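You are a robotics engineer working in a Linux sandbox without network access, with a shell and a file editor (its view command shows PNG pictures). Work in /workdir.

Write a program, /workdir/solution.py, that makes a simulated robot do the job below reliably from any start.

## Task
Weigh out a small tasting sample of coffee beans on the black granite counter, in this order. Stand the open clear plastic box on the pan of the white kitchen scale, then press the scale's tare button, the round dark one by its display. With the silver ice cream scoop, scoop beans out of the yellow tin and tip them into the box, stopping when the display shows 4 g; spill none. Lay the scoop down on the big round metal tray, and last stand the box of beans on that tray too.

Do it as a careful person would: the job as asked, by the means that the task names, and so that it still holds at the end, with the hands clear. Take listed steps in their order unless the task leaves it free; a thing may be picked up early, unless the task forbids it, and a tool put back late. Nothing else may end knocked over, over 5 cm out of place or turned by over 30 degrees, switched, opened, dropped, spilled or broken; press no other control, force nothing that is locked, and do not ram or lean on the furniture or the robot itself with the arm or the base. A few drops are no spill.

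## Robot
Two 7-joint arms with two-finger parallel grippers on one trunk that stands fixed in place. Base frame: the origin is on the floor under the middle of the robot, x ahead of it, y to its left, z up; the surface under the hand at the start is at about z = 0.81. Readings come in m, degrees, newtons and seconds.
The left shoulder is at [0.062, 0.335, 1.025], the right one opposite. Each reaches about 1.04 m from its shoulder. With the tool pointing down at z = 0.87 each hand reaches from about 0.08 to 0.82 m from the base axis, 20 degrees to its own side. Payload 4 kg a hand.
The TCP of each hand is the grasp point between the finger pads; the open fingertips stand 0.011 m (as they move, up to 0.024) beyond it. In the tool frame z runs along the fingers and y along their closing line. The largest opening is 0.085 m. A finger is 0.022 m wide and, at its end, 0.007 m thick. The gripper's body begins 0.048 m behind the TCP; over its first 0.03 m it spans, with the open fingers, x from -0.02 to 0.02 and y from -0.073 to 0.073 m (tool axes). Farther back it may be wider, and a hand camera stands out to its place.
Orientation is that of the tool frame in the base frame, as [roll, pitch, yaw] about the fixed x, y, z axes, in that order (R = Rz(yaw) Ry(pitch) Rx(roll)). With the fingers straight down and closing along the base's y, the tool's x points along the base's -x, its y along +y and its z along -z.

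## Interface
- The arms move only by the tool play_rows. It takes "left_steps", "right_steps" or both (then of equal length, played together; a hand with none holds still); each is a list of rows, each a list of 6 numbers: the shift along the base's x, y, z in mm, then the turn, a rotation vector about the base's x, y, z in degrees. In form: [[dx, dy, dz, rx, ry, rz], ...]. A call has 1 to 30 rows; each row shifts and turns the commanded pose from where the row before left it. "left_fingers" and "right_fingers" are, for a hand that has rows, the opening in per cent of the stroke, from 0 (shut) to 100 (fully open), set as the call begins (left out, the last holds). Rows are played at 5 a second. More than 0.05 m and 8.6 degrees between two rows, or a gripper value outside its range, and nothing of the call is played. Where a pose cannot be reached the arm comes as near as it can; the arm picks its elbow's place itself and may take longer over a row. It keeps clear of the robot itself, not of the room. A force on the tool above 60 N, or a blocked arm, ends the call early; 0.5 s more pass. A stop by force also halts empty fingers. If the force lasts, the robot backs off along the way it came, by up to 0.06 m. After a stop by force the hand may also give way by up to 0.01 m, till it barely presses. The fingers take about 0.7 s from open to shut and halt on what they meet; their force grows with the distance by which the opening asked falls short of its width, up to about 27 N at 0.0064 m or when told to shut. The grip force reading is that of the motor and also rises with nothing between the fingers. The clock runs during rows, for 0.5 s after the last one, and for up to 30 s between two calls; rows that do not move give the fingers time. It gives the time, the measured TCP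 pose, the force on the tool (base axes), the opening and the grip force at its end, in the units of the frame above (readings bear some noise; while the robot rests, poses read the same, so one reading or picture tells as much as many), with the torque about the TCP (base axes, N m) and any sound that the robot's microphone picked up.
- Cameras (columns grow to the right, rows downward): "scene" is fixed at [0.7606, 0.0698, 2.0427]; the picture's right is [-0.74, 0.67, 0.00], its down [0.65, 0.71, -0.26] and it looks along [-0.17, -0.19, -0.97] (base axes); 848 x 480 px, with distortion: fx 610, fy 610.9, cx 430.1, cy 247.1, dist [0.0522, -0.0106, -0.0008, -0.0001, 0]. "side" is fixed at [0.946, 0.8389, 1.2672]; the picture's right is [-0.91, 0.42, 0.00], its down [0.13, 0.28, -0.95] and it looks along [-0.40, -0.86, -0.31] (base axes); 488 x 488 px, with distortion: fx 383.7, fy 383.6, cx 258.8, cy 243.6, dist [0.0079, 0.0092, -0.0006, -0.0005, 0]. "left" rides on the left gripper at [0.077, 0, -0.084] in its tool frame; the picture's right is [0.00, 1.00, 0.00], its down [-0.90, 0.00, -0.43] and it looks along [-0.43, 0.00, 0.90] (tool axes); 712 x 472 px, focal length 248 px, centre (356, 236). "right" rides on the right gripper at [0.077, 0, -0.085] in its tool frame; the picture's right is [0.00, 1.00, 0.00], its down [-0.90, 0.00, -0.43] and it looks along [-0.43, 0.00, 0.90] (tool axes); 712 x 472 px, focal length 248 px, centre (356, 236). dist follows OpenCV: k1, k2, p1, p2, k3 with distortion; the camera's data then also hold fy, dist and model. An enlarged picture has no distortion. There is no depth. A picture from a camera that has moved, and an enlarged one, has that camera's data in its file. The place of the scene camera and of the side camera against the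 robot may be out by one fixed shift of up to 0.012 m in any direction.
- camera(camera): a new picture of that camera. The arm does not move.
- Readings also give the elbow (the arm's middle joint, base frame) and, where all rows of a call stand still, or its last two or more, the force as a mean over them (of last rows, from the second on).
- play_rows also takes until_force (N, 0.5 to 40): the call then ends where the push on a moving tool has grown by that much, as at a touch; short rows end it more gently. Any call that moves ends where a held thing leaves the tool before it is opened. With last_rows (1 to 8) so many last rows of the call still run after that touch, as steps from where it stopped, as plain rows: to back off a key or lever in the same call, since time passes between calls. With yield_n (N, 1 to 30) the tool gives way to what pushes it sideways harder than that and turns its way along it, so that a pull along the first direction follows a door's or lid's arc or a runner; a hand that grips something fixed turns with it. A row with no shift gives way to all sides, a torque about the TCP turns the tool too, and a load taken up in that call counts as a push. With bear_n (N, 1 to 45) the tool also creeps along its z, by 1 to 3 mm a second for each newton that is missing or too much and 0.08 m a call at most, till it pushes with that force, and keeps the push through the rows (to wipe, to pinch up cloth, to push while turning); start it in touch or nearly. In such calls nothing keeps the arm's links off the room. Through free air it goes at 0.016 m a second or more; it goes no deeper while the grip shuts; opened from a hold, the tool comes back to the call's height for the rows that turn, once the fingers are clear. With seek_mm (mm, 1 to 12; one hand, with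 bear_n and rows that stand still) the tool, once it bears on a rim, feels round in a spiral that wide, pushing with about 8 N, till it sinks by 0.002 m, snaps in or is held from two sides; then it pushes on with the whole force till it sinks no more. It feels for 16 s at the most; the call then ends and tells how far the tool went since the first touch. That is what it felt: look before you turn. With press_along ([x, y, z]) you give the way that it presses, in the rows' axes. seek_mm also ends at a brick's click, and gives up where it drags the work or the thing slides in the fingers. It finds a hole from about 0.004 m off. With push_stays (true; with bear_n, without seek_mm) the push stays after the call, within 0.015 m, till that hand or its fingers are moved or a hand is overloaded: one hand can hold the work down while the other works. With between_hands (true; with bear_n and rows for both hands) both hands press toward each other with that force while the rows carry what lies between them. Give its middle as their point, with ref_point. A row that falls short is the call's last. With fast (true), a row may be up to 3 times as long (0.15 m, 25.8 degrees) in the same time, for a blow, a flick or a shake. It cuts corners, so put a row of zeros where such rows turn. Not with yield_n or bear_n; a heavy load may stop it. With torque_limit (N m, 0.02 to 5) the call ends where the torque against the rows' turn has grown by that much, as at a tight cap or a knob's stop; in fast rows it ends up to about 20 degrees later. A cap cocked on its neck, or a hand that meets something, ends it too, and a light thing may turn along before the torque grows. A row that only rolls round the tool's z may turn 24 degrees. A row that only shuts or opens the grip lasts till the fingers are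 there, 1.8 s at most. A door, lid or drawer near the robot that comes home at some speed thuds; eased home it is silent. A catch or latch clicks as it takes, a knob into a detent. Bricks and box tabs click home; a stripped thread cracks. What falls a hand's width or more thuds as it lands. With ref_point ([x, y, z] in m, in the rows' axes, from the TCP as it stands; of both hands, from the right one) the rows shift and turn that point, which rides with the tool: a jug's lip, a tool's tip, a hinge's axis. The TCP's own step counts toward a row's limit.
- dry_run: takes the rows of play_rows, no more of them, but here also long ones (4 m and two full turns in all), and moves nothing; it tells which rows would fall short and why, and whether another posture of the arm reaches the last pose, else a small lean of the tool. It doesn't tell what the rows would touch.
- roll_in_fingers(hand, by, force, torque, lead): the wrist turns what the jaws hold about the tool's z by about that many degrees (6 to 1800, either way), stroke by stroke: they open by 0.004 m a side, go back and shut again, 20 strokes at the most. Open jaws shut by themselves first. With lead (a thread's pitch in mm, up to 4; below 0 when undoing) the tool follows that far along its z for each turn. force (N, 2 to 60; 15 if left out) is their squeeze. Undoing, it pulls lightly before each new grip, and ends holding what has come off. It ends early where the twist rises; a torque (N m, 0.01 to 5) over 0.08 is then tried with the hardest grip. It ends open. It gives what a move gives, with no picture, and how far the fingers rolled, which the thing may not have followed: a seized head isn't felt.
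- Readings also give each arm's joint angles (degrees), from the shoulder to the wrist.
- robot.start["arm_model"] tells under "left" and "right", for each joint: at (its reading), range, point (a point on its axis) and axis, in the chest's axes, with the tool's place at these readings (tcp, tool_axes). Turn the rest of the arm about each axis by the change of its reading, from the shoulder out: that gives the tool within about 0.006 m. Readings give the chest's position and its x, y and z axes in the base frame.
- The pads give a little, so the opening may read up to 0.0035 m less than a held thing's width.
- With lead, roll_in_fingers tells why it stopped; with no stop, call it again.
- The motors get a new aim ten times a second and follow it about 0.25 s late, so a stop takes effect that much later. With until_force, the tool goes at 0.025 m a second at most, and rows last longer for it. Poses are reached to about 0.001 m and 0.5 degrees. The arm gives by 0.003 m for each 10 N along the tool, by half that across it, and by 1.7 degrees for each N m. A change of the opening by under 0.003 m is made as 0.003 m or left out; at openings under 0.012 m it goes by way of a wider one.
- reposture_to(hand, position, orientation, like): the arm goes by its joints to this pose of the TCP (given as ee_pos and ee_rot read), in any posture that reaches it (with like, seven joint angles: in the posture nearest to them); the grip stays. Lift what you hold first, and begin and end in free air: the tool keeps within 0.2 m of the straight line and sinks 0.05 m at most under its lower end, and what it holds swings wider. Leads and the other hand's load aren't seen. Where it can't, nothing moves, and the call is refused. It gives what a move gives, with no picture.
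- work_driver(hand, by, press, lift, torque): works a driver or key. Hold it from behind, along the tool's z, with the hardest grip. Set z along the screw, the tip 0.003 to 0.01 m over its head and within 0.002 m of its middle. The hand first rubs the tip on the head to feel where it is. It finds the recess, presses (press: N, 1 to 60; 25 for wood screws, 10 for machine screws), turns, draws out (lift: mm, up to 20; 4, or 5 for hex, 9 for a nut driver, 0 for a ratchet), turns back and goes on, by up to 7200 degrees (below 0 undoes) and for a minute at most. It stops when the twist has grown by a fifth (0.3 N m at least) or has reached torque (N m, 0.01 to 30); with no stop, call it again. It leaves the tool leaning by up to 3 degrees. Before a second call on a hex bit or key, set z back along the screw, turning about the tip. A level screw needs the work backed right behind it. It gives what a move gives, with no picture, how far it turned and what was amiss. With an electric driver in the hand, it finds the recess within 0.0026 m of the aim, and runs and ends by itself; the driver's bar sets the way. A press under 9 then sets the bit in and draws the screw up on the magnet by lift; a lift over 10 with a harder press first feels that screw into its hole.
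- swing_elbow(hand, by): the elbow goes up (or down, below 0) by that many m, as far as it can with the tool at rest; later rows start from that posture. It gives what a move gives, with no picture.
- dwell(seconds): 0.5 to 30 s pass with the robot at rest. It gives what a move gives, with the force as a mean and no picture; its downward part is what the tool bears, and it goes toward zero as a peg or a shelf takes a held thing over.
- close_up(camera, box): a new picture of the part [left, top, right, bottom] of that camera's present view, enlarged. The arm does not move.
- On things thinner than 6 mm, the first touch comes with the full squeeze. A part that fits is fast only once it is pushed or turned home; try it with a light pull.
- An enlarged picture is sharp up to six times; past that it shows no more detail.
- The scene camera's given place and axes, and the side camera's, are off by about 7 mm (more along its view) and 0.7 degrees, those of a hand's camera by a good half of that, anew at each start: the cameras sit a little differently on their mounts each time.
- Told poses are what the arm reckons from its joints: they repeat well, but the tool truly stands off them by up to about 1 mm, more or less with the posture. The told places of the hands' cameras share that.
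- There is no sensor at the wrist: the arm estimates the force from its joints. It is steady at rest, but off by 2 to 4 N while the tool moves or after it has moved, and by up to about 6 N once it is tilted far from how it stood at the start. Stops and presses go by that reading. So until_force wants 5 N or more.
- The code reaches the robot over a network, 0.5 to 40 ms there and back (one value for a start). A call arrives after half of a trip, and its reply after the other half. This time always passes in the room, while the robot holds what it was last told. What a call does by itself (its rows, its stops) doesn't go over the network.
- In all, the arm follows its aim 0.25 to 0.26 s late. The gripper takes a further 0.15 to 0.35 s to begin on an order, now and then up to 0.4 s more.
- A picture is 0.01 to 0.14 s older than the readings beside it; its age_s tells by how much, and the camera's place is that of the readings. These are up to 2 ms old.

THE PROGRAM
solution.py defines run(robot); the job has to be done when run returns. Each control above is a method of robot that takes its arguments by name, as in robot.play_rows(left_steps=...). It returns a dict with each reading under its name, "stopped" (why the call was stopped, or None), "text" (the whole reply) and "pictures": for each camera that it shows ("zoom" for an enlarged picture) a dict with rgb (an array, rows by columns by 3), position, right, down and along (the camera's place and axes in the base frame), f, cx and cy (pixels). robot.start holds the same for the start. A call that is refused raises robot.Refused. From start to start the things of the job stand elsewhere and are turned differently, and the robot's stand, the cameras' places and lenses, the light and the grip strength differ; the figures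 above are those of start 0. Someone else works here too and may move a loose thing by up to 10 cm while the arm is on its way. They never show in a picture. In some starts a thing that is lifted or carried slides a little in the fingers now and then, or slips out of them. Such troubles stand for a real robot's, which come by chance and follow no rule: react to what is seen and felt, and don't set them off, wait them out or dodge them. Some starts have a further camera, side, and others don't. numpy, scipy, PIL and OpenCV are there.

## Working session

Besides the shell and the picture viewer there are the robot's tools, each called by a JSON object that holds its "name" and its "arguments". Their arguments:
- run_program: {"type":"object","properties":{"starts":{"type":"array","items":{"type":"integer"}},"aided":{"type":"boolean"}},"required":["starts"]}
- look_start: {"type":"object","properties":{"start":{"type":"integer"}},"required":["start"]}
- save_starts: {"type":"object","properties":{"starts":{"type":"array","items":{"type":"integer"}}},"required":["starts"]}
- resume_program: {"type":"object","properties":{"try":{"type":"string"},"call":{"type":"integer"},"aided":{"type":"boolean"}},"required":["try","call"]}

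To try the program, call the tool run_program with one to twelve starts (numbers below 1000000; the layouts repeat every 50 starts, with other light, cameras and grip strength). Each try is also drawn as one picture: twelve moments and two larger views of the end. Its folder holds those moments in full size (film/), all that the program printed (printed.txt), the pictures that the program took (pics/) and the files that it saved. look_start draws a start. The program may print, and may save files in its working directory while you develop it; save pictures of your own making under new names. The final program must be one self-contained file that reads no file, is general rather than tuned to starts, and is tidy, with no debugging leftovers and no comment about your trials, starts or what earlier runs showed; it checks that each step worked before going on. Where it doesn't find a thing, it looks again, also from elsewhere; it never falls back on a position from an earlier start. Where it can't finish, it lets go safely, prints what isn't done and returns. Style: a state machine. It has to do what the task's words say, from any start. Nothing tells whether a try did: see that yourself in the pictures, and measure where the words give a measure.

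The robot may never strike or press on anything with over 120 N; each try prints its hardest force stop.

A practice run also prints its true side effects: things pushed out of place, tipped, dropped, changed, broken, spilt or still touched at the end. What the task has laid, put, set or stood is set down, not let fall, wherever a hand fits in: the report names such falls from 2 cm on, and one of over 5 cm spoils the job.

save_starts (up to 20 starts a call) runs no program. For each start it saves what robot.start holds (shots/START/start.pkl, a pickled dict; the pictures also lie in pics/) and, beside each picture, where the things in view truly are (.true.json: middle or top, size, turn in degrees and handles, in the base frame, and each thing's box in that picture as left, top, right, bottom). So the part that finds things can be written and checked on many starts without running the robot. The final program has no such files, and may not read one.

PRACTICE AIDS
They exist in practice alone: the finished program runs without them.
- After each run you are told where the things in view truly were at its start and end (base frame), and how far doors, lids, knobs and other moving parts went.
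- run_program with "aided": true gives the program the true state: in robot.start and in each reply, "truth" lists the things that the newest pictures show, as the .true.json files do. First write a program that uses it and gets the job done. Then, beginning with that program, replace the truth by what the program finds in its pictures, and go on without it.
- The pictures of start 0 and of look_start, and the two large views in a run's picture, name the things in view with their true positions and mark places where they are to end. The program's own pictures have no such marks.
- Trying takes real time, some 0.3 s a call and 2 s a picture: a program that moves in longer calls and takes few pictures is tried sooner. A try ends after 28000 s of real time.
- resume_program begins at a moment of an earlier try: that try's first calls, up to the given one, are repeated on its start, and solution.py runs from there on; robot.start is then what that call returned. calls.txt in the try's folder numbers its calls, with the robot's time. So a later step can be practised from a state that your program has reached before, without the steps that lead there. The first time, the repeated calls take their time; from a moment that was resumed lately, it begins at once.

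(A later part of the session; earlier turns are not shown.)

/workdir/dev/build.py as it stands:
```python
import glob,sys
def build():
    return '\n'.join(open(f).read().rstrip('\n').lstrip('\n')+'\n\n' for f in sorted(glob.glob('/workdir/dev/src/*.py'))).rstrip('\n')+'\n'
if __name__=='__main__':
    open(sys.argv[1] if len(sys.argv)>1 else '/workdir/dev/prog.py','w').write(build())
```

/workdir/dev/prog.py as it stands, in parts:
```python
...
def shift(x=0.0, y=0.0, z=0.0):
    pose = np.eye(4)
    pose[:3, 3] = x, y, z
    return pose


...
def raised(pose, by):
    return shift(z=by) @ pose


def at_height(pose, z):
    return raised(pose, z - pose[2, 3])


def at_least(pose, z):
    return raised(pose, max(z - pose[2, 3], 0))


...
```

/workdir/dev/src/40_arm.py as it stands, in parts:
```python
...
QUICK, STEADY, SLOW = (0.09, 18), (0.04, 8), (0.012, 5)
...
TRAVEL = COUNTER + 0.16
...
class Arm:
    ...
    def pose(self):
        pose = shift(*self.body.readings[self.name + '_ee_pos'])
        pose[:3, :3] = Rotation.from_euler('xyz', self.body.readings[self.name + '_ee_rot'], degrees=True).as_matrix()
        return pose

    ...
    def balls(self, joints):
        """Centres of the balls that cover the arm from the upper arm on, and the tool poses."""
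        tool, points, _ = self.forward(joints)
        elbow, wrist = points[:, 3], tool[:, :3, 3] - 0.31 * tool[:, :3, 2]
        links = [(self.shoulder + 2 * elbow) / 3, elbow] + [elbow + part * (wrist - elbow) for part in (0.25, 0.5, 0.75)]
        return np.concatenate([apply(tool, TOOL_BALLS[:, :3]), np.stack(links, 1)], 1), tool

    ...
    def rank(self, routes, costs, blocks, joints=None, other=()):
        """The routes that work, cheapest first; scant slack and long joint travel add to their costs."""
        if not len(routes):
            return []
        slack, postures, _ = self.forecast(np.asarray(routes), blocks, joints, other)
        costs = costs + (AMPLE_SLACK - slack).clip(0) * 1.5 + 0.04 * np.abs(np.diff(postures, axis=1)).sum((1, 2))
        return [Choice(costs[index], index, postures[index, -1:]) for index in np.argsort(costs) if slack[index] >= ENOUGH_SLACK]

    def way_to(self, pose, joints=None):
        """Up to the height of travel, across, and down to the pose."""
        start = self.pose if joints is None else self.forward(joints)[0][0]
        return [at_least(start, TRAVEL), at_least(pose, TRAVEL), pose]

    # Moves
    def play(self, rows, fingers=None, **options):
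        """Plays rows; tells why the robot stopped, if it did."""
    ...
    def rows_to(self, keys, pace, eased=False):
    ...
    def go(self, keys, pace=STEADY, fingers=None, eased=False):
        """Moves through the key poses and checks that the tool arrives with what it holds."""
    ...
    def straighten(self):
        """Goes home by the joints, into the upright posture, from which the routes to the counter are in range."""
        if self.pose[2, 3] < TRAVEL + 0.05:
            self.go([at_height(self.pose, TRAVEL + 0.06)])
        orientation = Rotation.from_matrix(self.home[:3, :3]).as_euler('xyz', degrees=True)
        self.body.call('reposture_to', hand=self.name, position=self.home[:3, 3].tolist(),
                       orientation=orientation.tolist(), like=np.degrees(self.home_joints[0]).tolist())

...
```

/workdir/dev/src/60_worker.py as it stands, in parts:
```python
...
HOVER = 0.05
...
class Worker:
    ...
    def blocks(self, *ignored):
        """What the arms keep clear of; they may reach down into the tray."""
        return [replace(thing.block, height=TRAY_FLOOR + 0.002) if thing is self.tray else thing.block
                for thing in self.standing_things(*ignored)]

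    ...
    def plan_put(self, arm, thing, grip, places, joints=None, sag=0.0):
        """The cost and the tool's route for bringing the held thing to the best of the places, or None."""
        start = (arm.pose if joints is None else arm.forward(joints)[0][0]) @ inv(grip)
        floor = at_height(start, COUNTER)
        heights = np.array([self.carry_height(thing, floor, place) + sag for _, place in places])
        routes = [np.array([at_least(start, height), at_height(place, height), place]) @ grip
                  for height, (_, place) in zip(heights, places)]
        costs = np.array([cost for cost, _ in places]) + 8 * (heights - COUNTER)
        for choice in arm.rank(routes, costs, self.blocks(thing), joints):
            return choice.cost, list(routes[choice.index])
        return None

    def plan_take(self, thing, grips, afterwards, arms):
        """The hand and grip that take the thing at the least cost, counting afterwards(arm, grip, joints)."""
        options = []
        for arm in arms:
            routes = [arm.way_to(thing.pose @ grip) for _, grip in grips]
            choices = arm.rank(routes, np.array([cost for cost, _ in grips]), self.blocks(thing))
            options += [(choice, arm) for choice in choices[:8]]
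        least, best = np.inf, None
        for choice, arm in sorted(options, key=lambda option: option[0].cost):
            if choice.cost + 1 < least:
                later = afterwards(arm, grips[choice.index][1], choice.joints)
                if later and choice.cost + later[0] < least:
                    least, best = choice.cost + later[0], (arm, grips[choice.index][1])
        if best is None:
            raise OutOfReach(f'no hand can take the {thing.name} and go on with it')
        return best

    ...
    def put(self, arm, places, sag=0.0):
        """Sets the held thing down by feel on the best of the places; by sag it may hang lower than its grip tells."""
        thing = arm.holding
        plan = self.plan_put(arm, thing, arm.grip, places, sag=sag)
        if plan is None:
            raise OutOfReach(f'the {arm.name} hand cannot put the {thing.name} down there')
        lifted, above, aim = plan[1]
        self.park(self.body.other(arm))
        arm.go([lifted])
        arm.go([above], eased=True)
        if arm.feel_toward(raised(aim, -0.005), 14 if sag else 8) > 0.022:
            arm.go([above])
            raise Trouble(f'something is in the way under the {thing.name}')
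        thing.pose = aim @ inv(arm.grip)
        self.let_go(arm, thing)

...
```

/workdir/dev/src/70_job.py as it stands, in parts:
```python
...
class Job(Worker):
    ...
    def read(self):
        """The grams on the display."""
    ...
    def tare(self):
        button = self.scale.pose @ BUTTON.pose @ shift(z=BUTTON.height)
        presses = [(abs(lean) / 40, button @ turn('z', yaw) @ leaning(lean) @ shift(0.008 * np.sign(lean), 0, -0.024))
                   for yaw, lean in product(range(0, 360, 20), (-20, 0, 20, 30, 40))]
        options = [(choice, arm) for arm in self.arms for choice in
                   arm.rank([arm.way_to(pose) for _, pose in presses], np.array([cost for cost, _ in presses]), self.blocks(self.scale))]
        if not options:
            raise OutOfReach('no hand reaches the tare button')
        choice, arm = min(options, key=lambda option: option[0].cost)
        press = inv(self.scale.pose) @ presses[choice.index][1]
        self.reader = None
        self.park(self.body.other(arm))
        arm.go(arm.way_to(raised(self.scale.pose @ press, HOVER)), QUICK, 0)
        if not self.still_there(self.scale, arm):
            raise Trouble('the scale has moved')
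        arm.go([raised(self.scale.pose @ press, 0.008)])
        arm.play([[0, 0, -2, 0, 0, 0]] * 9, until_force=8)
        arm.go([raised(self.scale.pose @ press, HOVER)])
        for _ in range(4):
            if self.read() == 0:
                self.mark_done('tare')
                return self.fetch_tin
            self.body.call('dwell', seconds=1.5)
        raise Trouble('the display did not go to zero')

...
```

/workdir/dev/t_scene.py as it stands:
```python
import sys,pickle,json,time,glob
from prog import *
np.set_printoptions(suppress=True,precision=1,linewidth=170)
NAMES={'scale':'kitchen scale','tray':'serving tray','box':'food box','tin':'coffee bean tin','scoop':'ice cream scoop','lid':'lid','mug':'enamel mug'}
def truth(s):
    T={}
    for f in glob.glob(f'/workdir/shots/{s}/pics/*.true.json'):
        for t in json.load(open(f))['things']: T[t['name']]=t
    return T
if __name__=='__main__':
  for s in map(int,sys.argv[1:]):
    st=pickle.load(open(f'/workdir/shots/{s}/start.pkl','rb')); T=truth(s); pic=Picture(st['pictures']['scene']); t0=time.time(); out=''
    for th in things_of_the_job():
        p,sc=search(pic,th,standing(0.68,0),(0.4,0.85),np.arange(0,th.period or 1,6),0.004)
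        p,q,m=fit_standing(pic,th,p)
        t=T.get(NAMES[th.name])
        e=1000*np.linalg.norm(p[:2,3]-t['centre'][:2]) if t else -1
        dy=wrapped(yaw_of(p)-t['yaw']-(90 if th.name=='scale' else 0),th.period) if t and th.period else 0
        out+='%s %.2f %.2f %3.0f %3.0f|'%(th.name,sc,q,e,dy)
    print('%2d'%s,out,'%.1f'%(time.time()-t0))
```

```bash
            except OutOfReach:
                partner = self.body.other(arm)
                self.put(arm, self.free_places(self.scoop, range(0, 360, 30), lambda spot: 8 * max(
                    norm(spot[:2, 3] - partner.shoulder[:2]) - 0.65, 0) + level_gap(spot, self.tray.pose), 150), sag)
        self.picking_grip = None
        if not self.on_tray(self.scoop):
            arm = self.bring(self.scoop, scoop_grips(), places)
        if arm:
            self.spot(self.eyes.picture(arm.name), self.scoop)
        if not self.on_tray(self.scoop):
            raise Trouble('the scoop does not lie on the tray')
        self.mark_done('scoop on the tray')
        return self.return_tin

    def return_tin(self):
        if self.tin_home is not None and (self.holder(self.tin) or level_gap(self.tin.pose, self.tin_home) > 0.03):
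            self.bring(self.tin, tin_grips(), [(abs(by) / 20, self.tin_home @ turn('z', by)) for by in (-10, 0, 10)])
        return self.box_to_tray

    def box_to_tray(self):
        if not self.on_tray(self.box):
            offsets = [offset for offset in product((-0.06, -0.03, 0, 0.03, 0.06), (-0.07, -0.035, 0, 0.035, 0.07)) if norm(offset) < 0.08]
            self.bring(self.box, box_grips(), [(8 * level_gap(pose, self.tray.pose), pose) for pose in self.tray_places(self.box, offsets)])
        return self.finish

    def finish(self):
        self.park()
        picture = self.eyes.picture('scene')
        for thing in (self.tray, self.box, self.scoop):
            self.spot(picture, thing)
        if not self.on_tray(self.box):
            raise Trouble('the box does not stand on the tray')
        self.mark_done('box on the tray')
        return None


def run(robot):
    Job(robot).run()
E
cat > fake.py <<'E'
"""Kinematic stand-in for the robot, with perception replaced by the truth: tests the planning."""
import sys,time,json,glob,pickle,traceback
sys.path.insert(0,'/workdir/dev')
import prog as S
from prog import *
from t_scene import truth,NAMES
class Fake:
    class Refused(Exception): pass
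    def __init__(s,n):
        s.start=pickle.load(open(f'/workdir/shots/{n}/start.pkl','rb')); s.b=Body(s); s.t=0; s.r=dict(s.start); s.b.readings=s.r
        s.q={a.name:a.joints for a in s.b.arms}; s.pics=0
    def out(s):
        for a in s.b.arms:
            T=a.forward(s.q[a.name])[0][0]
            s.r[a.name+'_ee_pos']=T[:3,3].tolist(); s.r[a.name+'_ee_rot']=Rotation.from_matrix(T[:3,:3]).as_euler('xyz',degrees=True).tolist(); s.r[a.name+'_joint angles']=np.degrees(s.q[a.name][0]).tolist()
        s.r['stopped']=None; s.r['t']=s.t; return dict(s.r)
    def play_rows(s,**k):
        for a in s.b.arms:
            rows=k.get(a.name+'_steps')
            if rows is None: continue
            T=a.forward(s.q[a.name])[0][0]; assert 1<=len(rows)<=30
            for r in rows:
                m=3 if k.get('fast') else 1
                assert norm(r[:3])<=50*m and norm(r[3:])<=8.6*m,r
                T=T.copy(); T[:3,3]+=np.array(r[:3])/1000; T[:3,:3]=Rotation.from_rotvec(r[3:],degrees=True).as_matrix()@T[:3,:3]
                for i in range(3): s.q[a.name]=a.follow(s.q[a.name],T[None])
                s.t+=max(0.2,norm(r[:3])/25 if k.get('until_force') else 0)
            f=k.get(a.name+'_fingers')
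            if f is not None:
                s.r[a.name+'_width']=f*0.00085 if f else (0.0265 if s.r[a.name+'_width']>0.045 else 0.007); s.t+=0.8*(len(rows)==1)
        s.t+=0.5; return s.out()
    def reposture_to(s,hand,position,orientation,like): s.q[hand]=np.radians([like]); s.t+=5; s.rep+=1; return s.out()
    rep=0
    def dwell(s,seconds): s.t+=seconds; return s.out()
    def camera(s,camera): s.pics+=1; return {'pictures':s.start['pictures']}
    def close_up(s,camera,box): s.pics+=1; return {'pictures':{'zoom':s.start['pictures'][camera]}}
def go(n,verbose=False):
    T=truth(n); robot=Fake(n); log=[]
    class J(Job):
        def spot(s,picture,thing,anywhere=False):
            if thing.pose is None:
                t=T.get(NAMES[thing.name]); sc=T['kitchen scale']; F=standing(*sc['centre'][:2],sc['yaw']+90)
                if t: thing.pose=standing(*t['centre'][:2],t['yaw']+90*(thing.name=='scale'))
                else: thing.pose=F@(shift(0.18,0.44) if thing.name=='mug' else standing(-0.14,-0.4,90,0))
            return True
        def put(s,arm,places,sag=0.):
            th=arm.holding; Job.put(s,arm,places,sag); log.append('%s:%s(%.2f %.2f)'%(arm.name[0],th.name,*th.place[:2]))
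    state={'n':0}
    def rd(p,pose):
        if 'tare' in ' '.join(j.undone): return 80 if 'box on the scale' in ' '.join(j.undone) else 0
        state['n']+=1; return min(4,state['n']//7)
    S.read_display=rd; S.measure_grip=lambda p,t,g,sl: g if sl else g@turn('y',DROOP); S.search=lambda *a:(None,1); S.fit=lambda *a:(None,1,1); Eyes.calibrate=lambda s,a,g:g
    S.print=lambda *a: log.append('!'+' '.join(map(str,a)))
    t0=time.process_time(); j=J(robot)
    try: j.run()
    except Exception: log.append(traceback.format_exc()[-900:])
    print(n,'t %.0f cpu %.0f pics %d rep %d'%(robot.t,time.process_time()-t0,robot.pics,robot.rep),'head %.0f %.0f %d'%(yaw_of(j.scooping.tin_frame),yaw_of(j.scooping.box_frame),j.scooping.roll_side) if j.scooping else '',' '.join(log),flush=True)
DROOP=-4
if __name__=='__main__':
    for n in map(int,sys.argv[1:]): go(n)
E
python build.py; export OMP_NUM_THREADS=1; python fake.py 13 0 19
```

```text
13 t 240 cpu 7 pics 62 rep 2 head -75 -35 1 r:box(0.65 0.09) l:scoop(0.61 0.32) l:scoop(0.78 -0.32) r:box(0.88 -0.22) !finish: the right hand ended 0.113 m and 13 degrees from its aim (None) !recover: the right hand ended 0.108 m and 14 degrees from its aim (None) !finish: the right hand ended 0.078 m and 10 degrees from its aim (None) !recover: the right hand ended 0.050 m and 5 degrees from its aim (None) !finish: the right hand ended 0.038 m and 4 degrees from its aim (None) !recover: the right hand ended 0.030 m and 3 degrees from its aim (None) !finish: the right hand ended 0.024 m and 3 degrees from its aim (None) !give_up: the right hand ended 0.019 m and 2 degrees from its aim (None) !Not done: stand the box on the tray
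0 t 57 cpu 2 pics 10 rep 2  r:box(0.65 -0.10) !box_to_scale: the right hand ended 0.079 m and 5 degrees from its aim (None) !recover: the right hand ended 0.053 m and 3 degrees from its aim (None) !box_to_scale: the right hand ended 0.040 m and 2 degrees from its aim (None) !recover: the right hand ended 0.031 m and 2 degrees from its aim (None) !box_to_scale: the right hand ended 0.025 m and 1 degrees from its aim (None) !recover: the right hand ended 0.020 m and 1 degrees from its aim (None) !box_to_scale: the right hand ended 0.017 m and 1 degrees from its aim (None) !give_up: the right hand ended 0.014 m and 1 degrees from its aim (None) !Not done: stand the box on the scale; tare the scale; weigh out 4 g; lay the scoop on the tray; stand the box on the tray
19 t 31 cpu 2 pics 12 rep 2  !box_to_scale: no hand can take the box and go on with it !box_to_scale: no hand can take the box and go on with it !box_to_scale: no hand can take the box and go on with it !box_to_scale: no hand can take the box and go on with it !Not done: stand the box on the scale; tare the scale; weigh out 4 g; lay the scoop on the tray; stand the box on the tray
```

```bash
cd /workdir/dev; python - <<'E'
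p='src/40_arm.py'; s=open(p).read()
s=s.replace('''        return [at_least(start, TRAVEL), at_least(pose, TRAVEL), pose]
''','''        return [self.over(start), self.over(pose), pose]

    def over(self, pose):
        """The pose at the height of travel, drawn in toward the shoulder as far as the arm's length asks."""
        high = at_least(pose, TRAVEL)
        wrist = high[:3, 3] - WRIST * high[:3, 2] - self.shoulder
        beyond = norm(wrist[:2]) - np.sqrt(max(WRIST_REACH ** 2 - wrist[2] ** 2, 0))
        return shift(*-wrist[:2] / norm(wrist[:2]) * np.clip(beyond, 0, high[2, 3] - pose[2, 3])) @ high
''')
s=s.replace("tool[:, :3, 3] - 0.31 * tool","tool[:, :3, 3] - WRIST * tool").replace("TRUNK = ","WRIST, WRIST_REACH = 0.31, 0.71  # From the TCP to the wrist, and at most from the shoulder to the wrist.\nTRUNK = ")
s=s.replace('''        if self.pose[2, 3] < TRAVEL + 0.05:
            self.go([at_height(self.pose, TRAVEL + 0.06)])
''','''        if self.pose[2, 3] < TRAVEL:
            self.play(self.rows_to([self.over(self.pose)], STEADY))
''')
open(p,'w').write(s)
p='src/60_worker.py'; s=open(p).read()
s=s.replace("routes = [arm.way_to(thing.pose @ grip) for _, grip in grips]","routes = [arm.way_to(raised(thing.pose @ grip, HOVER)) + [thing.pose @ grip] for _, grip in grips]")
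s=s.replace("at_height(place, height), place]) @ grip","at_height(place, height), place, raised(place, HOVER)]) @ grip").replace("lifted, above, aim = plan[1]","lifted, above, aim, _ = plan[1]")
open(p,'w').write(s)
p='src/70_job.py'; s=open(p).read()
s=s.replace('''                   arm.rank([arm.way_to(pose) for _, pose in presses], np.array([cost for cost, _ in presses]), self.blocks(self.scale))]''','''                   arm.rank([arm.way_to(raised(pose, HOVER)) + [pose] for _, pose in presses],
                            np.array([cost for cost, _ in presses]), self.blocks(self.scale))]''')
open(p,'w').write(s)
E
python build.py; export OMP_NUM_THREADS=1; (python fake.py $(seq 0 14) > /tmp/f1 & python fake.py $(seq 15 29) > /tmp/f2; wait); cat /tmp/f1 /tmp/f2 | cut -c1-330
```

```text
0 t 102 cpu 9 pics 21 rep 3 head -30 -50 1 r:box(0.65 -0.10) l:tin(0.58 0.11) !dig: no hand can get a view !dig: no hand can get a view !dig: no hand can get a view !dig: no hand can get a view r:scoop(0.47 0.21) !give_up: no hand can take the tin and go on with it !Not done: weigh out 4 g; lay the scoop on the tray; stand the b
1 t 273 cpu 7 pics 65 rep 4 head -60 -35 1 r:box(0.65 0.14) l:tin(0.61 0.39) l:scoop(0.51 0.56) l:scoop(0.74 -0.22) r:tin(0.81 0.20) r:box(0.81 -0.18) !Done.
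2 t 169 cpu 6 pics 48 rep 3 head 75 35 -1 l:box(0.60 0.11) !dig: no hand can get a view !dig: no hand can get a view !dig: no hand can get a view !dig: no hand can get a view l:scoop(0.51 0.46) !Not done: weigh out 4 g; lay the scoop on the tray; stand the box on the tray
3 t 252 cpu 7 pics 63 rep 3 head -75 -50 1 r:box(0.68 -0.00) l:scoop(0.65 0.25) l:scoop(0.78 -0.38) r:box(0.88 -0.29) !Done.
4 t 237 cpu 8 pics 65 rep 2 head -30 -20 1 r:box(0.60 0.20) l:scoop(0.58 0.56) !dig: no hand can get a view l:scoop(0.69 -0.31) r:box(0.78 -0.29) !Done.
5 t 216 cpu 5 pics 62 rep 2 head -15 -35 1 r:box(0.60 0.11) l:scoop(0.89 -0.16) r:box(0.83 -0.27) !Done.
6 t 213 cpu 7 pics 70 rep 2 head -105 -50 1 r:box(0.60 -0.07) l:scoop(0.68 0.21) !empty_scoop: the wrist cannot tip the scoop out !empty_scoop: the wrist cannot tip the scoop out !empty_scoop: the wrist cannot tip the scoop out !empty_scoop: the wrist cannot tip the scoop out !give_up: the wrist cannot tip the scoop out l:scoop(
7 t 117 cpu 9 pics 22 rep 3 head 45 50 -1 l:box(0.70 0.10) l:tin(0.61 0.42) l:scoop(0.54 0.25) !dig: no hand can get a view !dig: no hand can get a view !dig: no hand can get a view !dig: no hand can get a view l:scoop(0.51 0.21) !give_up: no hand can take the tin and go on with it !Not done: weigh out 4 g; lay the scoop on the 
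8 t 258 cpu 8 pics 64 rep 3 head -75 -50 1 r:box(0.60 -0.15) l:scoop(0.51 0.21) l:scoop(0.54 -0.52) r:scoop(0.69 -0.51) r:box(0.78 -0.53) !Done.
9 t 226 cpu 5 pics 62 rep 2 head -60 -35 1 r:box(0.60 0.13) l:scoop(0.68 -0.26) r:box(0.77 -0.24) !Done.
10 t 229 cpu 5 pics 62 rep 2 head -60 -35 1 r:box(0.60 0.07) l:scoop(0.89 -0.21) r:box(0.82 -0.32) !Done.
11 t 206 cpu 8 pics 64 rep 2 head -45 -50 1 r:box(0.71 -0.00) l:tin(0.61 0.18) l:scoop(0.81 -0.36) !return_tin: no hand can take the tin and go on with it !return_tin: no hand can take the tin and go on with it !return_tin: no hand can take the tin and go on with it !return_tin: no hand can take the tin and go on with it !give_u
12 t 243 cpu 7 pics 64 rep 2 head -45 -50 1 r:box(0.60 -0.04) l:tin(0.58 0.14) l:scoop(0.70 -0.46) l:tin(0.79 0.21) r:box(0.79 -0.45) !Done.
13 t 232 cpu 8 pics 63 rep 2 head -75 -35 1 r:box(0.65 0.09) l:scoop(0.61 0.32) l:scoop(0.78 -0.32) r:box(0.92 -0.29) !Done.
14 t 251 cpu 8 pics 66 rep 2 head -90 -35 1 r:box(0.60 0.00) l:scoop(0.58 0.56) !dig: no hand can get a view l:scoop(0.54 -0.42) r:scoop(0.71 -0.52) r:box(0.81 -0.53) !Done.
15 t 82 cpu 5 pics 20 rep 3 head 75 35 -1 r:box(0.56 -0.00) !dig: no hand can get a view !dig: no hand can get a view !dig: no hand can get a view !dig: no hand can get a view l:scoop(0.47 0.32) !Not done: weigh out 4 g; lay the scoop on the tray; stand the box on the tray
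16 t 95 cpu 8 pics 21 rep 3 head -15 -50 1 r:box(0.65 -0.14) l:scoop(0.51 0.21) !dig: no hand can get a view !dig: no hand can get a view !dig: no hand can get a view !dig: no hand can get a view r:scoop(0.51 0.21) !Not done: weigh out 4 g; lay the scoop on the tray; stand the box on the tray
17 t 233 cpu 7 pics 63 rep 2 head -45 -50 1 r:box(0.60 -0.04) l:scoop(0.54 -0.38) r:scoop(0.69 -0.49) r:box(0.78 -0.51) !Done.
18 t 239 cpu 8 pics 65 rep 3 head -15 -20 1 l:box(0.60 0.21) l:scoop(0.51 0.56) !dig: no hand can get a view l:scoop(0.80 -0.24) r:box(0.74 -0.31) !Done.
19 t 31 cpu 2 pics 12 rep 2  !box_to_scale: no hand can take the box and go on with it !box_to_scale: no hand can take the box and go on with it !box_to_scale: no hand can take the box and go on with it !box_to_scale: no hand can take the box and go on with it !Not done: stand the box on the scale; tare the scale; weigh out 4 g;
20 t 260 cpu 9 pics 65 rep 3 head -75 -50 1 r:box(0.60 -0.12) l:tin(0.65 0.11) l:scoop(0.58 -0.42) r:scoop(0.73 -0.62) l:tin(0.73 0.05) r:box(0.85 -0.56) !Done.
21 t 218 cpu 8 pics 64 rep 2 head -60 -50 1 r:box(0.74 -0.00) l:tin(0.61 0.21) l:scoop(0.80 -0.39) !return_tin: no hand can take the tin and go on with it !return_tin: no hand can take the tin and go on with it !return_tin: no hand can take the tin and go on with it !return_tin: no hand can take the tin and go on with it !give_u
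22 t 134 cpu 9 pics 23 rep 3 head -60 -50 1 r:box(0.60 -0.14) r:tin(0.61 -0.31) l:scoop(0.51 0.21) !dig: no hand can get a view !dig: no hand can get a view !dig: no hand can get a view !dig: no hand can get a view r:scoop(0.44 0.21) l:tin(0.76 -0.06) !Not done: weigh out 4 g; lay the scoop on the tray; stand the box on the tray
23 t 88 cpu 7 pics 21 rep 2 head -45 35 -1 l:box(0.60 0.18) l:scoop(0.75 0.28) !dig: no hand can get a view !dig: no hand can get a view !dig: no hand can get a view !dig: no hand can get a view l:scoop(0.79 0.28) !Not done: weigh out 4 g; lay the scoop on the tray; stand the box on the tray
24 t 171 cpu 7 pics 48 rep 3 head 45 50 -1 r:box(0.60 0.15) !dig: no hand can get a view !dig: no hand can get a view !dig: no hand can get a view !dig: no hand can get a view l:scoop(0.40 0.35) !Not done: weigh out 4 g; lay the scoop on the tray; stand the box on the tray
25 t 108 cpu 5 pics 27 rep 2 head -15 -35 1 r:box(0.79 -0.05) l:scoop(0.68 0.49) !pour: the left hand ended 0.093 m and 13 degrees from its aim (None) !pour: the left hand ended 0.094 m and 13 degrees from its aim (None) !pour: the left hand ended 0.094 m and 13 degrees from its aim (None) !pour: the left hand ended 0.093 m and 
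26 t 264 cpu 9 pics 67 rep 3 head -15 -20 1 r:box(0.60 0.18) l:tin(0.61 0.39) l:scoop(0.51 0.63) !dig: no hand can get a view l:scoop(0.82 -0.15) l:tin(0.77 0.47) r:box(0.79 -0.24) !Done.
27 t 216 cpu 6 pics 62 rep 2 head -90 -35 1 r:box(0.72 -0.00) l:scoop(0.76 -0.35) r:box(0.84 -0.27) !Done.
28 t 267 cpu 11 pics 67 rep 2 head -15 -35 1 r:box(0.60 -0.14) l:tin(0.54 0.04) l:scoop(0.65 0.18) !dig: no hand can get a view l:scoop(0.67 -0.49) l:tin(0.72 0.11) r:box(0.76 -0.47) !Done.
29 t 225 cpu 10 pics 65 rep 3 head -105 -50 1 r:box(0.60 -0.20) r:tin(0.54 -0.03) l:scoop(0.58 -0.38) r:scoop(0.73 -0.63) !return_tin: no hand can take the tin and go on with it !return_tin: no hand can take the tin and go on with it !return_tin: no hand can take the tin and go on with it !return_tin: no hand can take the tin an
```

```bash
cd /workdir; ls; ls dev dev/src; wc -l dev/src/*; cat dev/src/10_head.py dev/src/20_things.py
```

```text
dev
pics
runs
shots
solution.py
start0
dev:
__pycache__
base.py
build.py
exp.py
fake.py
kin.py
mkdigits.py
mont.py
pic.py
prog.py
src
steps.py
summ.py
t_digits.py
t_hand.py
t_scene.py
zooms.py

dev/src:
10_head.py
20_things.py
30_sight.py
40_arm.py
50_scooping.py
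60_worker.py
70_job.py
  165 dev/src/10_head.py
  119 dev/src/20_things.py
  270 dev/src/30_sight.py
  263 dev/src/40_arm.py
   69 dev/src/50_scooping.py
  227 dev/src/60_worker.py
  408 dev/src/70_job.py
 1521 total
"""Weigh out 4 g of coffee beans.

A state machine (class Job) stands the box on the scale, tares it, scoops beans from the tin into
the box until the display shows 4 g, and puts the scoop and then the box on the tray.

Lengths are in metres and angles in degrees.  Poses are 4 x 4 matrices in the base frame.  A thing's
frame lies under its middle, on the surface that it stands on.
"""
from collections import Counter, namedtuple
from dataclasses import dataclass, replace
from itertools import product

import cv2
import numpy as np
from numpy.linalg import inv, norm
from scipy.ndimage import gaussian_filter1d
from scipy.optimize import least_squares
from scipy.spatial.transform import Rotation

COUNTER = 0.81
TARGET_GRAMS = 4


class Trouble(Exception):
    """A step did not work; it may be tried again."""


class OutOfReach(Trouble):
    """No way was found for a move."""


class Dropped(Trouble):
    """The held thing left the fingers."""


# ---------------------------------------------------------------------------------------- geometry

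def shift(x=0.0, y=0.0, z=0.0):
    pose = np.eye(4)
    pose[:3, 3] = x, y, z
    return pose


def turn(axis, degrees):
    i, j = {'x': (1, 2), 'y': (2, 0), 'z': (0, 1)}[axis]
    pose = np.eye(4)
    pose[i, i] = pose[j, j] = np.cos(np.radians(degrees))
    pose[j, i] = np.sin(np.radians(degrees))
    pose[i, j] = -pose[j, i]
    return pose


DOWN = turn('x', 180)


def standing(x, y, yaw=0.0, z=COUNTER):
    return shift(x, y, z) @ turn('z', yaw)


def nudge(values):
    """A shift by the first three values and a turn by the last three, a rotation vector."""
    pose = shift(*values[:3])
    pose[:3, :3] = Rotation.from_rotvec(values[3:], degrees=True).as_matrix()
    return pose


def raised(pose, by):
    return shift(z=by) @ pose


def at_height(pose, z):
    return raised(pose, z - pose[2, 3])


def at_least(pose, z):
    return raised(pose, max(z - pose[2, 3], 0))


def yaw_of(pose):
    return np.degrees(np.arctan2(pose[1, 0], pose[0, 0]))


def wrapped(degrees, period=360):
    return (degrees + period / 2) % period - period / 2


def apply(pose, points):
    return np.asarray(points) @ np.swapaxes(pose[..., :3, :3], -1, -2) + pose[..., None, :3, 3]


def rotation_vector(matrices):
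    return Rotation.from_matrix(matrices[..., :3, :3]).as_rotvec(degrees=True)


def gap(a, b):
    """Distance and angle between two poses."""
    return norm(a[:3, 3] - b[:3, 3]), norm(rotation_vector(a @ inv(b)))


def level_gap(a, b):
    return norm(a[:2, 3] - b[:2, 3])


class Stretch:
    """Straight ways between pairs of poses; the part of the turn that is a yaw may go the long way round."""

    def __init__(self, start, end, long_way=False):
        self.start = start
        self.move = end[:, :3, 3] - start[:, :3, 3]
        whole = Rotation.from_matrix(end[:, :3, :3] @ np.swapaxes(start[:, :3, :3], 1, 2))
        quaternion = whole.as_quat()
        self.yaw = wrapped(np.degrees(2 * np.arctan2(quaternion[:, 2], quaternion[:, 3])))
        self.lean = (self.about_z(-self.yaw) * whole).as_rotvec(degrees=True)
        if long_way:
            self.yaw = self.yaw - np.copysign(360, self.yaw)

    @staticmethod
    def about_z(degrees):
        return Rotation.from_rotvec(np.outer(degrees, [0, 0, 1]), degrees=True)

    def rows_needed(self, step, angle):
        turning = np.hypot(self.yaw, norm(self.lean, axis=1)).max() * 1.15
        return int(np.ceil(max(norm(self.move, axis=1).max() / step, turning / angle, 1e-6)))

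    def at(self, part):
        poses = self.start.copy()
        rotation = self.about_z(self.yaw * part) * Rotation.from_rotvec(self.lean * part, degrees=True)
        poses[:, :3, :3] = rotation.as_matrix() @ poses[:, :3, :3]
        poses[:, :3, 3] += self.move * part
        return poses


@dataclass(frozen=True)
class Block:
    """An upright block with rounded corners: the room that a thing takes."""
    length: float
    width: float
    corner: float
    height: float
    pose: np.ndarray = None

    def at(self, pose):
        return replace(self, pose=pose)

    def side_distance(self, points):
        local = np.abs((points[..., :2] - self.pose[:2, 3]) @ self.pose[:2, :2])
        beyond = local - [self.length / 2 - self.corner, self.width / 2 - self.corner]
        return norm(np.maximum(beyond, 0), axis=-1) + np.minimum(beyond.max(-1), 0) - self.corner

    def distance(self, points):
        side, above = self.side_distance(points), points[..., 2] - self.pose[2, 3] - self.height
        return np.hypot(np.maximum(side, 0), np.maximum(above, 0)) + np.minimum(np.maximum(side, above), 0)

    def outline(self, spacing):
        """Points round the top edge and their outward normals, in the block's frame."""
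        angles = np.radians((np.arange(4)[:, None] * 90 + np.linspace(0, 90, 25)).ravel())
        normals = np.c_[np.cos(angles), np.sin(angles)]
        quadrant = np.repeat([[1, 1], [-1, 1], [-1, -1], [1, -1]], 25, axis=0)
        points = quadrant * [self.length / 2 - self.corner, self.width / 2 - self.corner] + self.corner * normals
        closed = np.c_[points, normals][np.r_[:100, 0]]
        along = np.r_[0, np.cumsum(norm(np.diff(closed[:, :2], axis=0), axis=1))]
        even = np.linspace(0, along[-1], 4 * round(along[-1] / spacing / 4), endpoint=False)
        return tuple(np.split(np.column_stack([np.interp(even, along, column) for column in closed.T]), 2, axis=1))



# ------------------------------------------------------------------------------------------ things

@dataclass(frozen=True)
class Outline:
    """A level line on a thing.  Along its normals a colour channel drops, or, on a ridge, peaks."""
    points: np.ndarray
    normals: np.ndarray
    channel: str
    ridge: bool = False


@dataclass(eq=False)
class Thing:
    name: str
    shape: Block
    period: int  # The turn after which it looks the same; 0 if it is round.
    outlines: list
    widths: tuple = None  # Least and greatest opening of fingers that hold it.
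    opening: int = None  # Per cent, for fingers that reach for it.
    pose: np.ndarray = None

    @property
    def block(self):
        return self.shape.at(self.pose)

    @property
    def place(self):
        return self.pose[:3, 3]


def disc(radius, height, pose=None):
    return Block(2 * radius, 2 * radius, radius, height, pose)


def top_edge(block, channel, ridge=False, spacing=0.005):
    points, normals = block.outline(spacing)
    points = np.c_[points, np.full(len(points), block.height)]
    return Outline(points if block.pose is None else apply(block.pose, points), np.c_[normals, 0 * normals[:, 0]], channel, ridge)


def handle_sides():
    along = np.tile(np.arange(-0.085, 0.046, 0.005), 2)
    side = np.repeat([1, -1], len(along) // 2)
    radius = np.interp(along, [-0.085, -0.03, 0, 0.02, 0.05], [0.0115, 0.012, 0.009, 0.0075, 0.009])
    return Outline(np.c_[along, side * radius, np.full(len(along), 0.014)], np.outer(side, [0, 1, 0]), 'grey')


def scoop_from_behind():
    """The outline of the bowl and the neck, as the camera of the hand that holds the scoop sees it."""
    around = np.r_[-144:145:6, -60:61:6]
    normals = np.c_[np.cos(np.radians(around)), np.sin(np.radians(around)), 0 * around]
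    radius = np.interp(np.abs(around), [85, 100, 120, 144], [0.0237, 0.023, 0.0205, 0.017])
    height = np.interp(np.abs(around), [85, 100, 120, 144], [0.021, 0.014, 0.0075, 0.003])
    radius[-21:] = -0.0222  # The near rim, seen from within.
    bowl = radius[:, None] * normals + np.c_[np.full(len(around), 0.072), 0 * around, height]
    handle = handle_sides()
    neck = handle.points[:, 0] > 0
    return Outline(np.r_[bowl, handle.points[neck] * [1, 1.05, 1]], np.r_[normals, handle.normals[neck]], 'bright')


# The scale's x runs from its display to its pan, the scoop's from its handle to its bowl.
SCALE = Block(0.22, 0.17, 0.02, 0.018)
DISPLAY = Block(0.024, 0.06, 0.001, 0.018, shift(-0.086))
BUTTON = disc(0.009, 0.021, shift(-0.086, -0.055))
PAN = shift(0.028, 0, SCALE.height)
BOX = Block(0.162, 0.09, 0.025, 0.061)
TIN = disc(0.045, 0.085)
TRAY = disc(0.19, 0.018)
TRAY_FLOOR, TRAY_FLOOR_RADIUS = 0.007, 0.165
SCOOP = Block(0.192, 0.048, 0.02, 0.026)
BOWL, LIP = shift(0.072, 0, 0.021), shift(0.0963, 0, 0.021)
LID = Block(0.17, 0.098, 0.028, 0.017)
MUG = disc(0.065, 0.08)


def things_of_the_job():
    tin_rim, bowl_rim = disc(0.0443, TIN.height), disc(0.024, 0.021, shift(0.072))
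    return [
        Thing('scale', SCALE, 360, [top_edge(SCALE, 'grey', spacing=0.008), top_edge(DISPLAY, 'dark'),
                                    top_edge(BUTTON, 'dark', spacing=0.003)]),
        Thing('tray', TRAY, 0, [top_edge(disc(0.193, TRAY.height), 'grey', spacing=0.012)]),
        Thing('box', BOX, 180, [top_edge(BOX, 'grey')], (0.002, 0.014), 40),
        Thing('tin', TIN, 0, [top_edge(tin_rim, 'bright', True), top_edge(tin_rim, 'yellow', True)], (0.0006, 0.012), 35),
        Thing('scoop', SCOOP, 360, [handle_sides(), top_edge(bowl_rim, 'grey', spacing=0.003)], (0.015, 0.032), 60),
        Thing('lid', LID, 180, [top_edge(LID, 'blue')]),
        Thing('mug', MUG, 0, [])]


# A grip is the tool's pose in the held thing's frame.  Each comes with a cost; the cheapest that works is taken.

def leaning(lean):
    """The tool pointing down and, by the lean, along x, with its camera on the side of x."""
    return turn('y', -lean) @ DOWN


def box_grips():
    long_wall, short_wall = shift(0, 0.042, 0.053) @ turn('x', -7), turn('z', 90) @ shift(0, 0.078, 0.053) @ turn('x', -7)
    return [(cost + abs(lean) / 60, turn('z', half) @ wall @ turn('z', flip) @ leaning(lean))
            for (cost, wall), half, flip, lean in product([(0, long_wall), (1.5, short_wall)], (0, 180), (0, 180), (-20, 0, 20, 35))]


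def tin_grips():
    return [(lean / 60, turn('z', around) @ shift(0, 0.0437, 0.075) @ turn('z', flip) @ leaning(lean))
            for around, flip, lean in product(range(0, 360, 30), (0, 180), (0, 20, 35, 45))]


def handle_grip(along, lean, flip=0):
    height = 0.0227 * np.cos(np.radians(lean)) + 0.011 * np.sin(np.radians(abs(lean))) + 0.0015
    return shift(along, 0, height) @ turn('z', flip) @ leaning(lean)


def scoop_grips():
    return [(abs(lean) / 100, handle_grip(-0.04, lean, flip)) for flip, lean in product((0, 180), (-25, 0, 25, 45, 60))]


def digging_grips():
    return [(0, handle_grip(-0.055, 60)), (0.6, handle_grip(-0.055, 48))]
```

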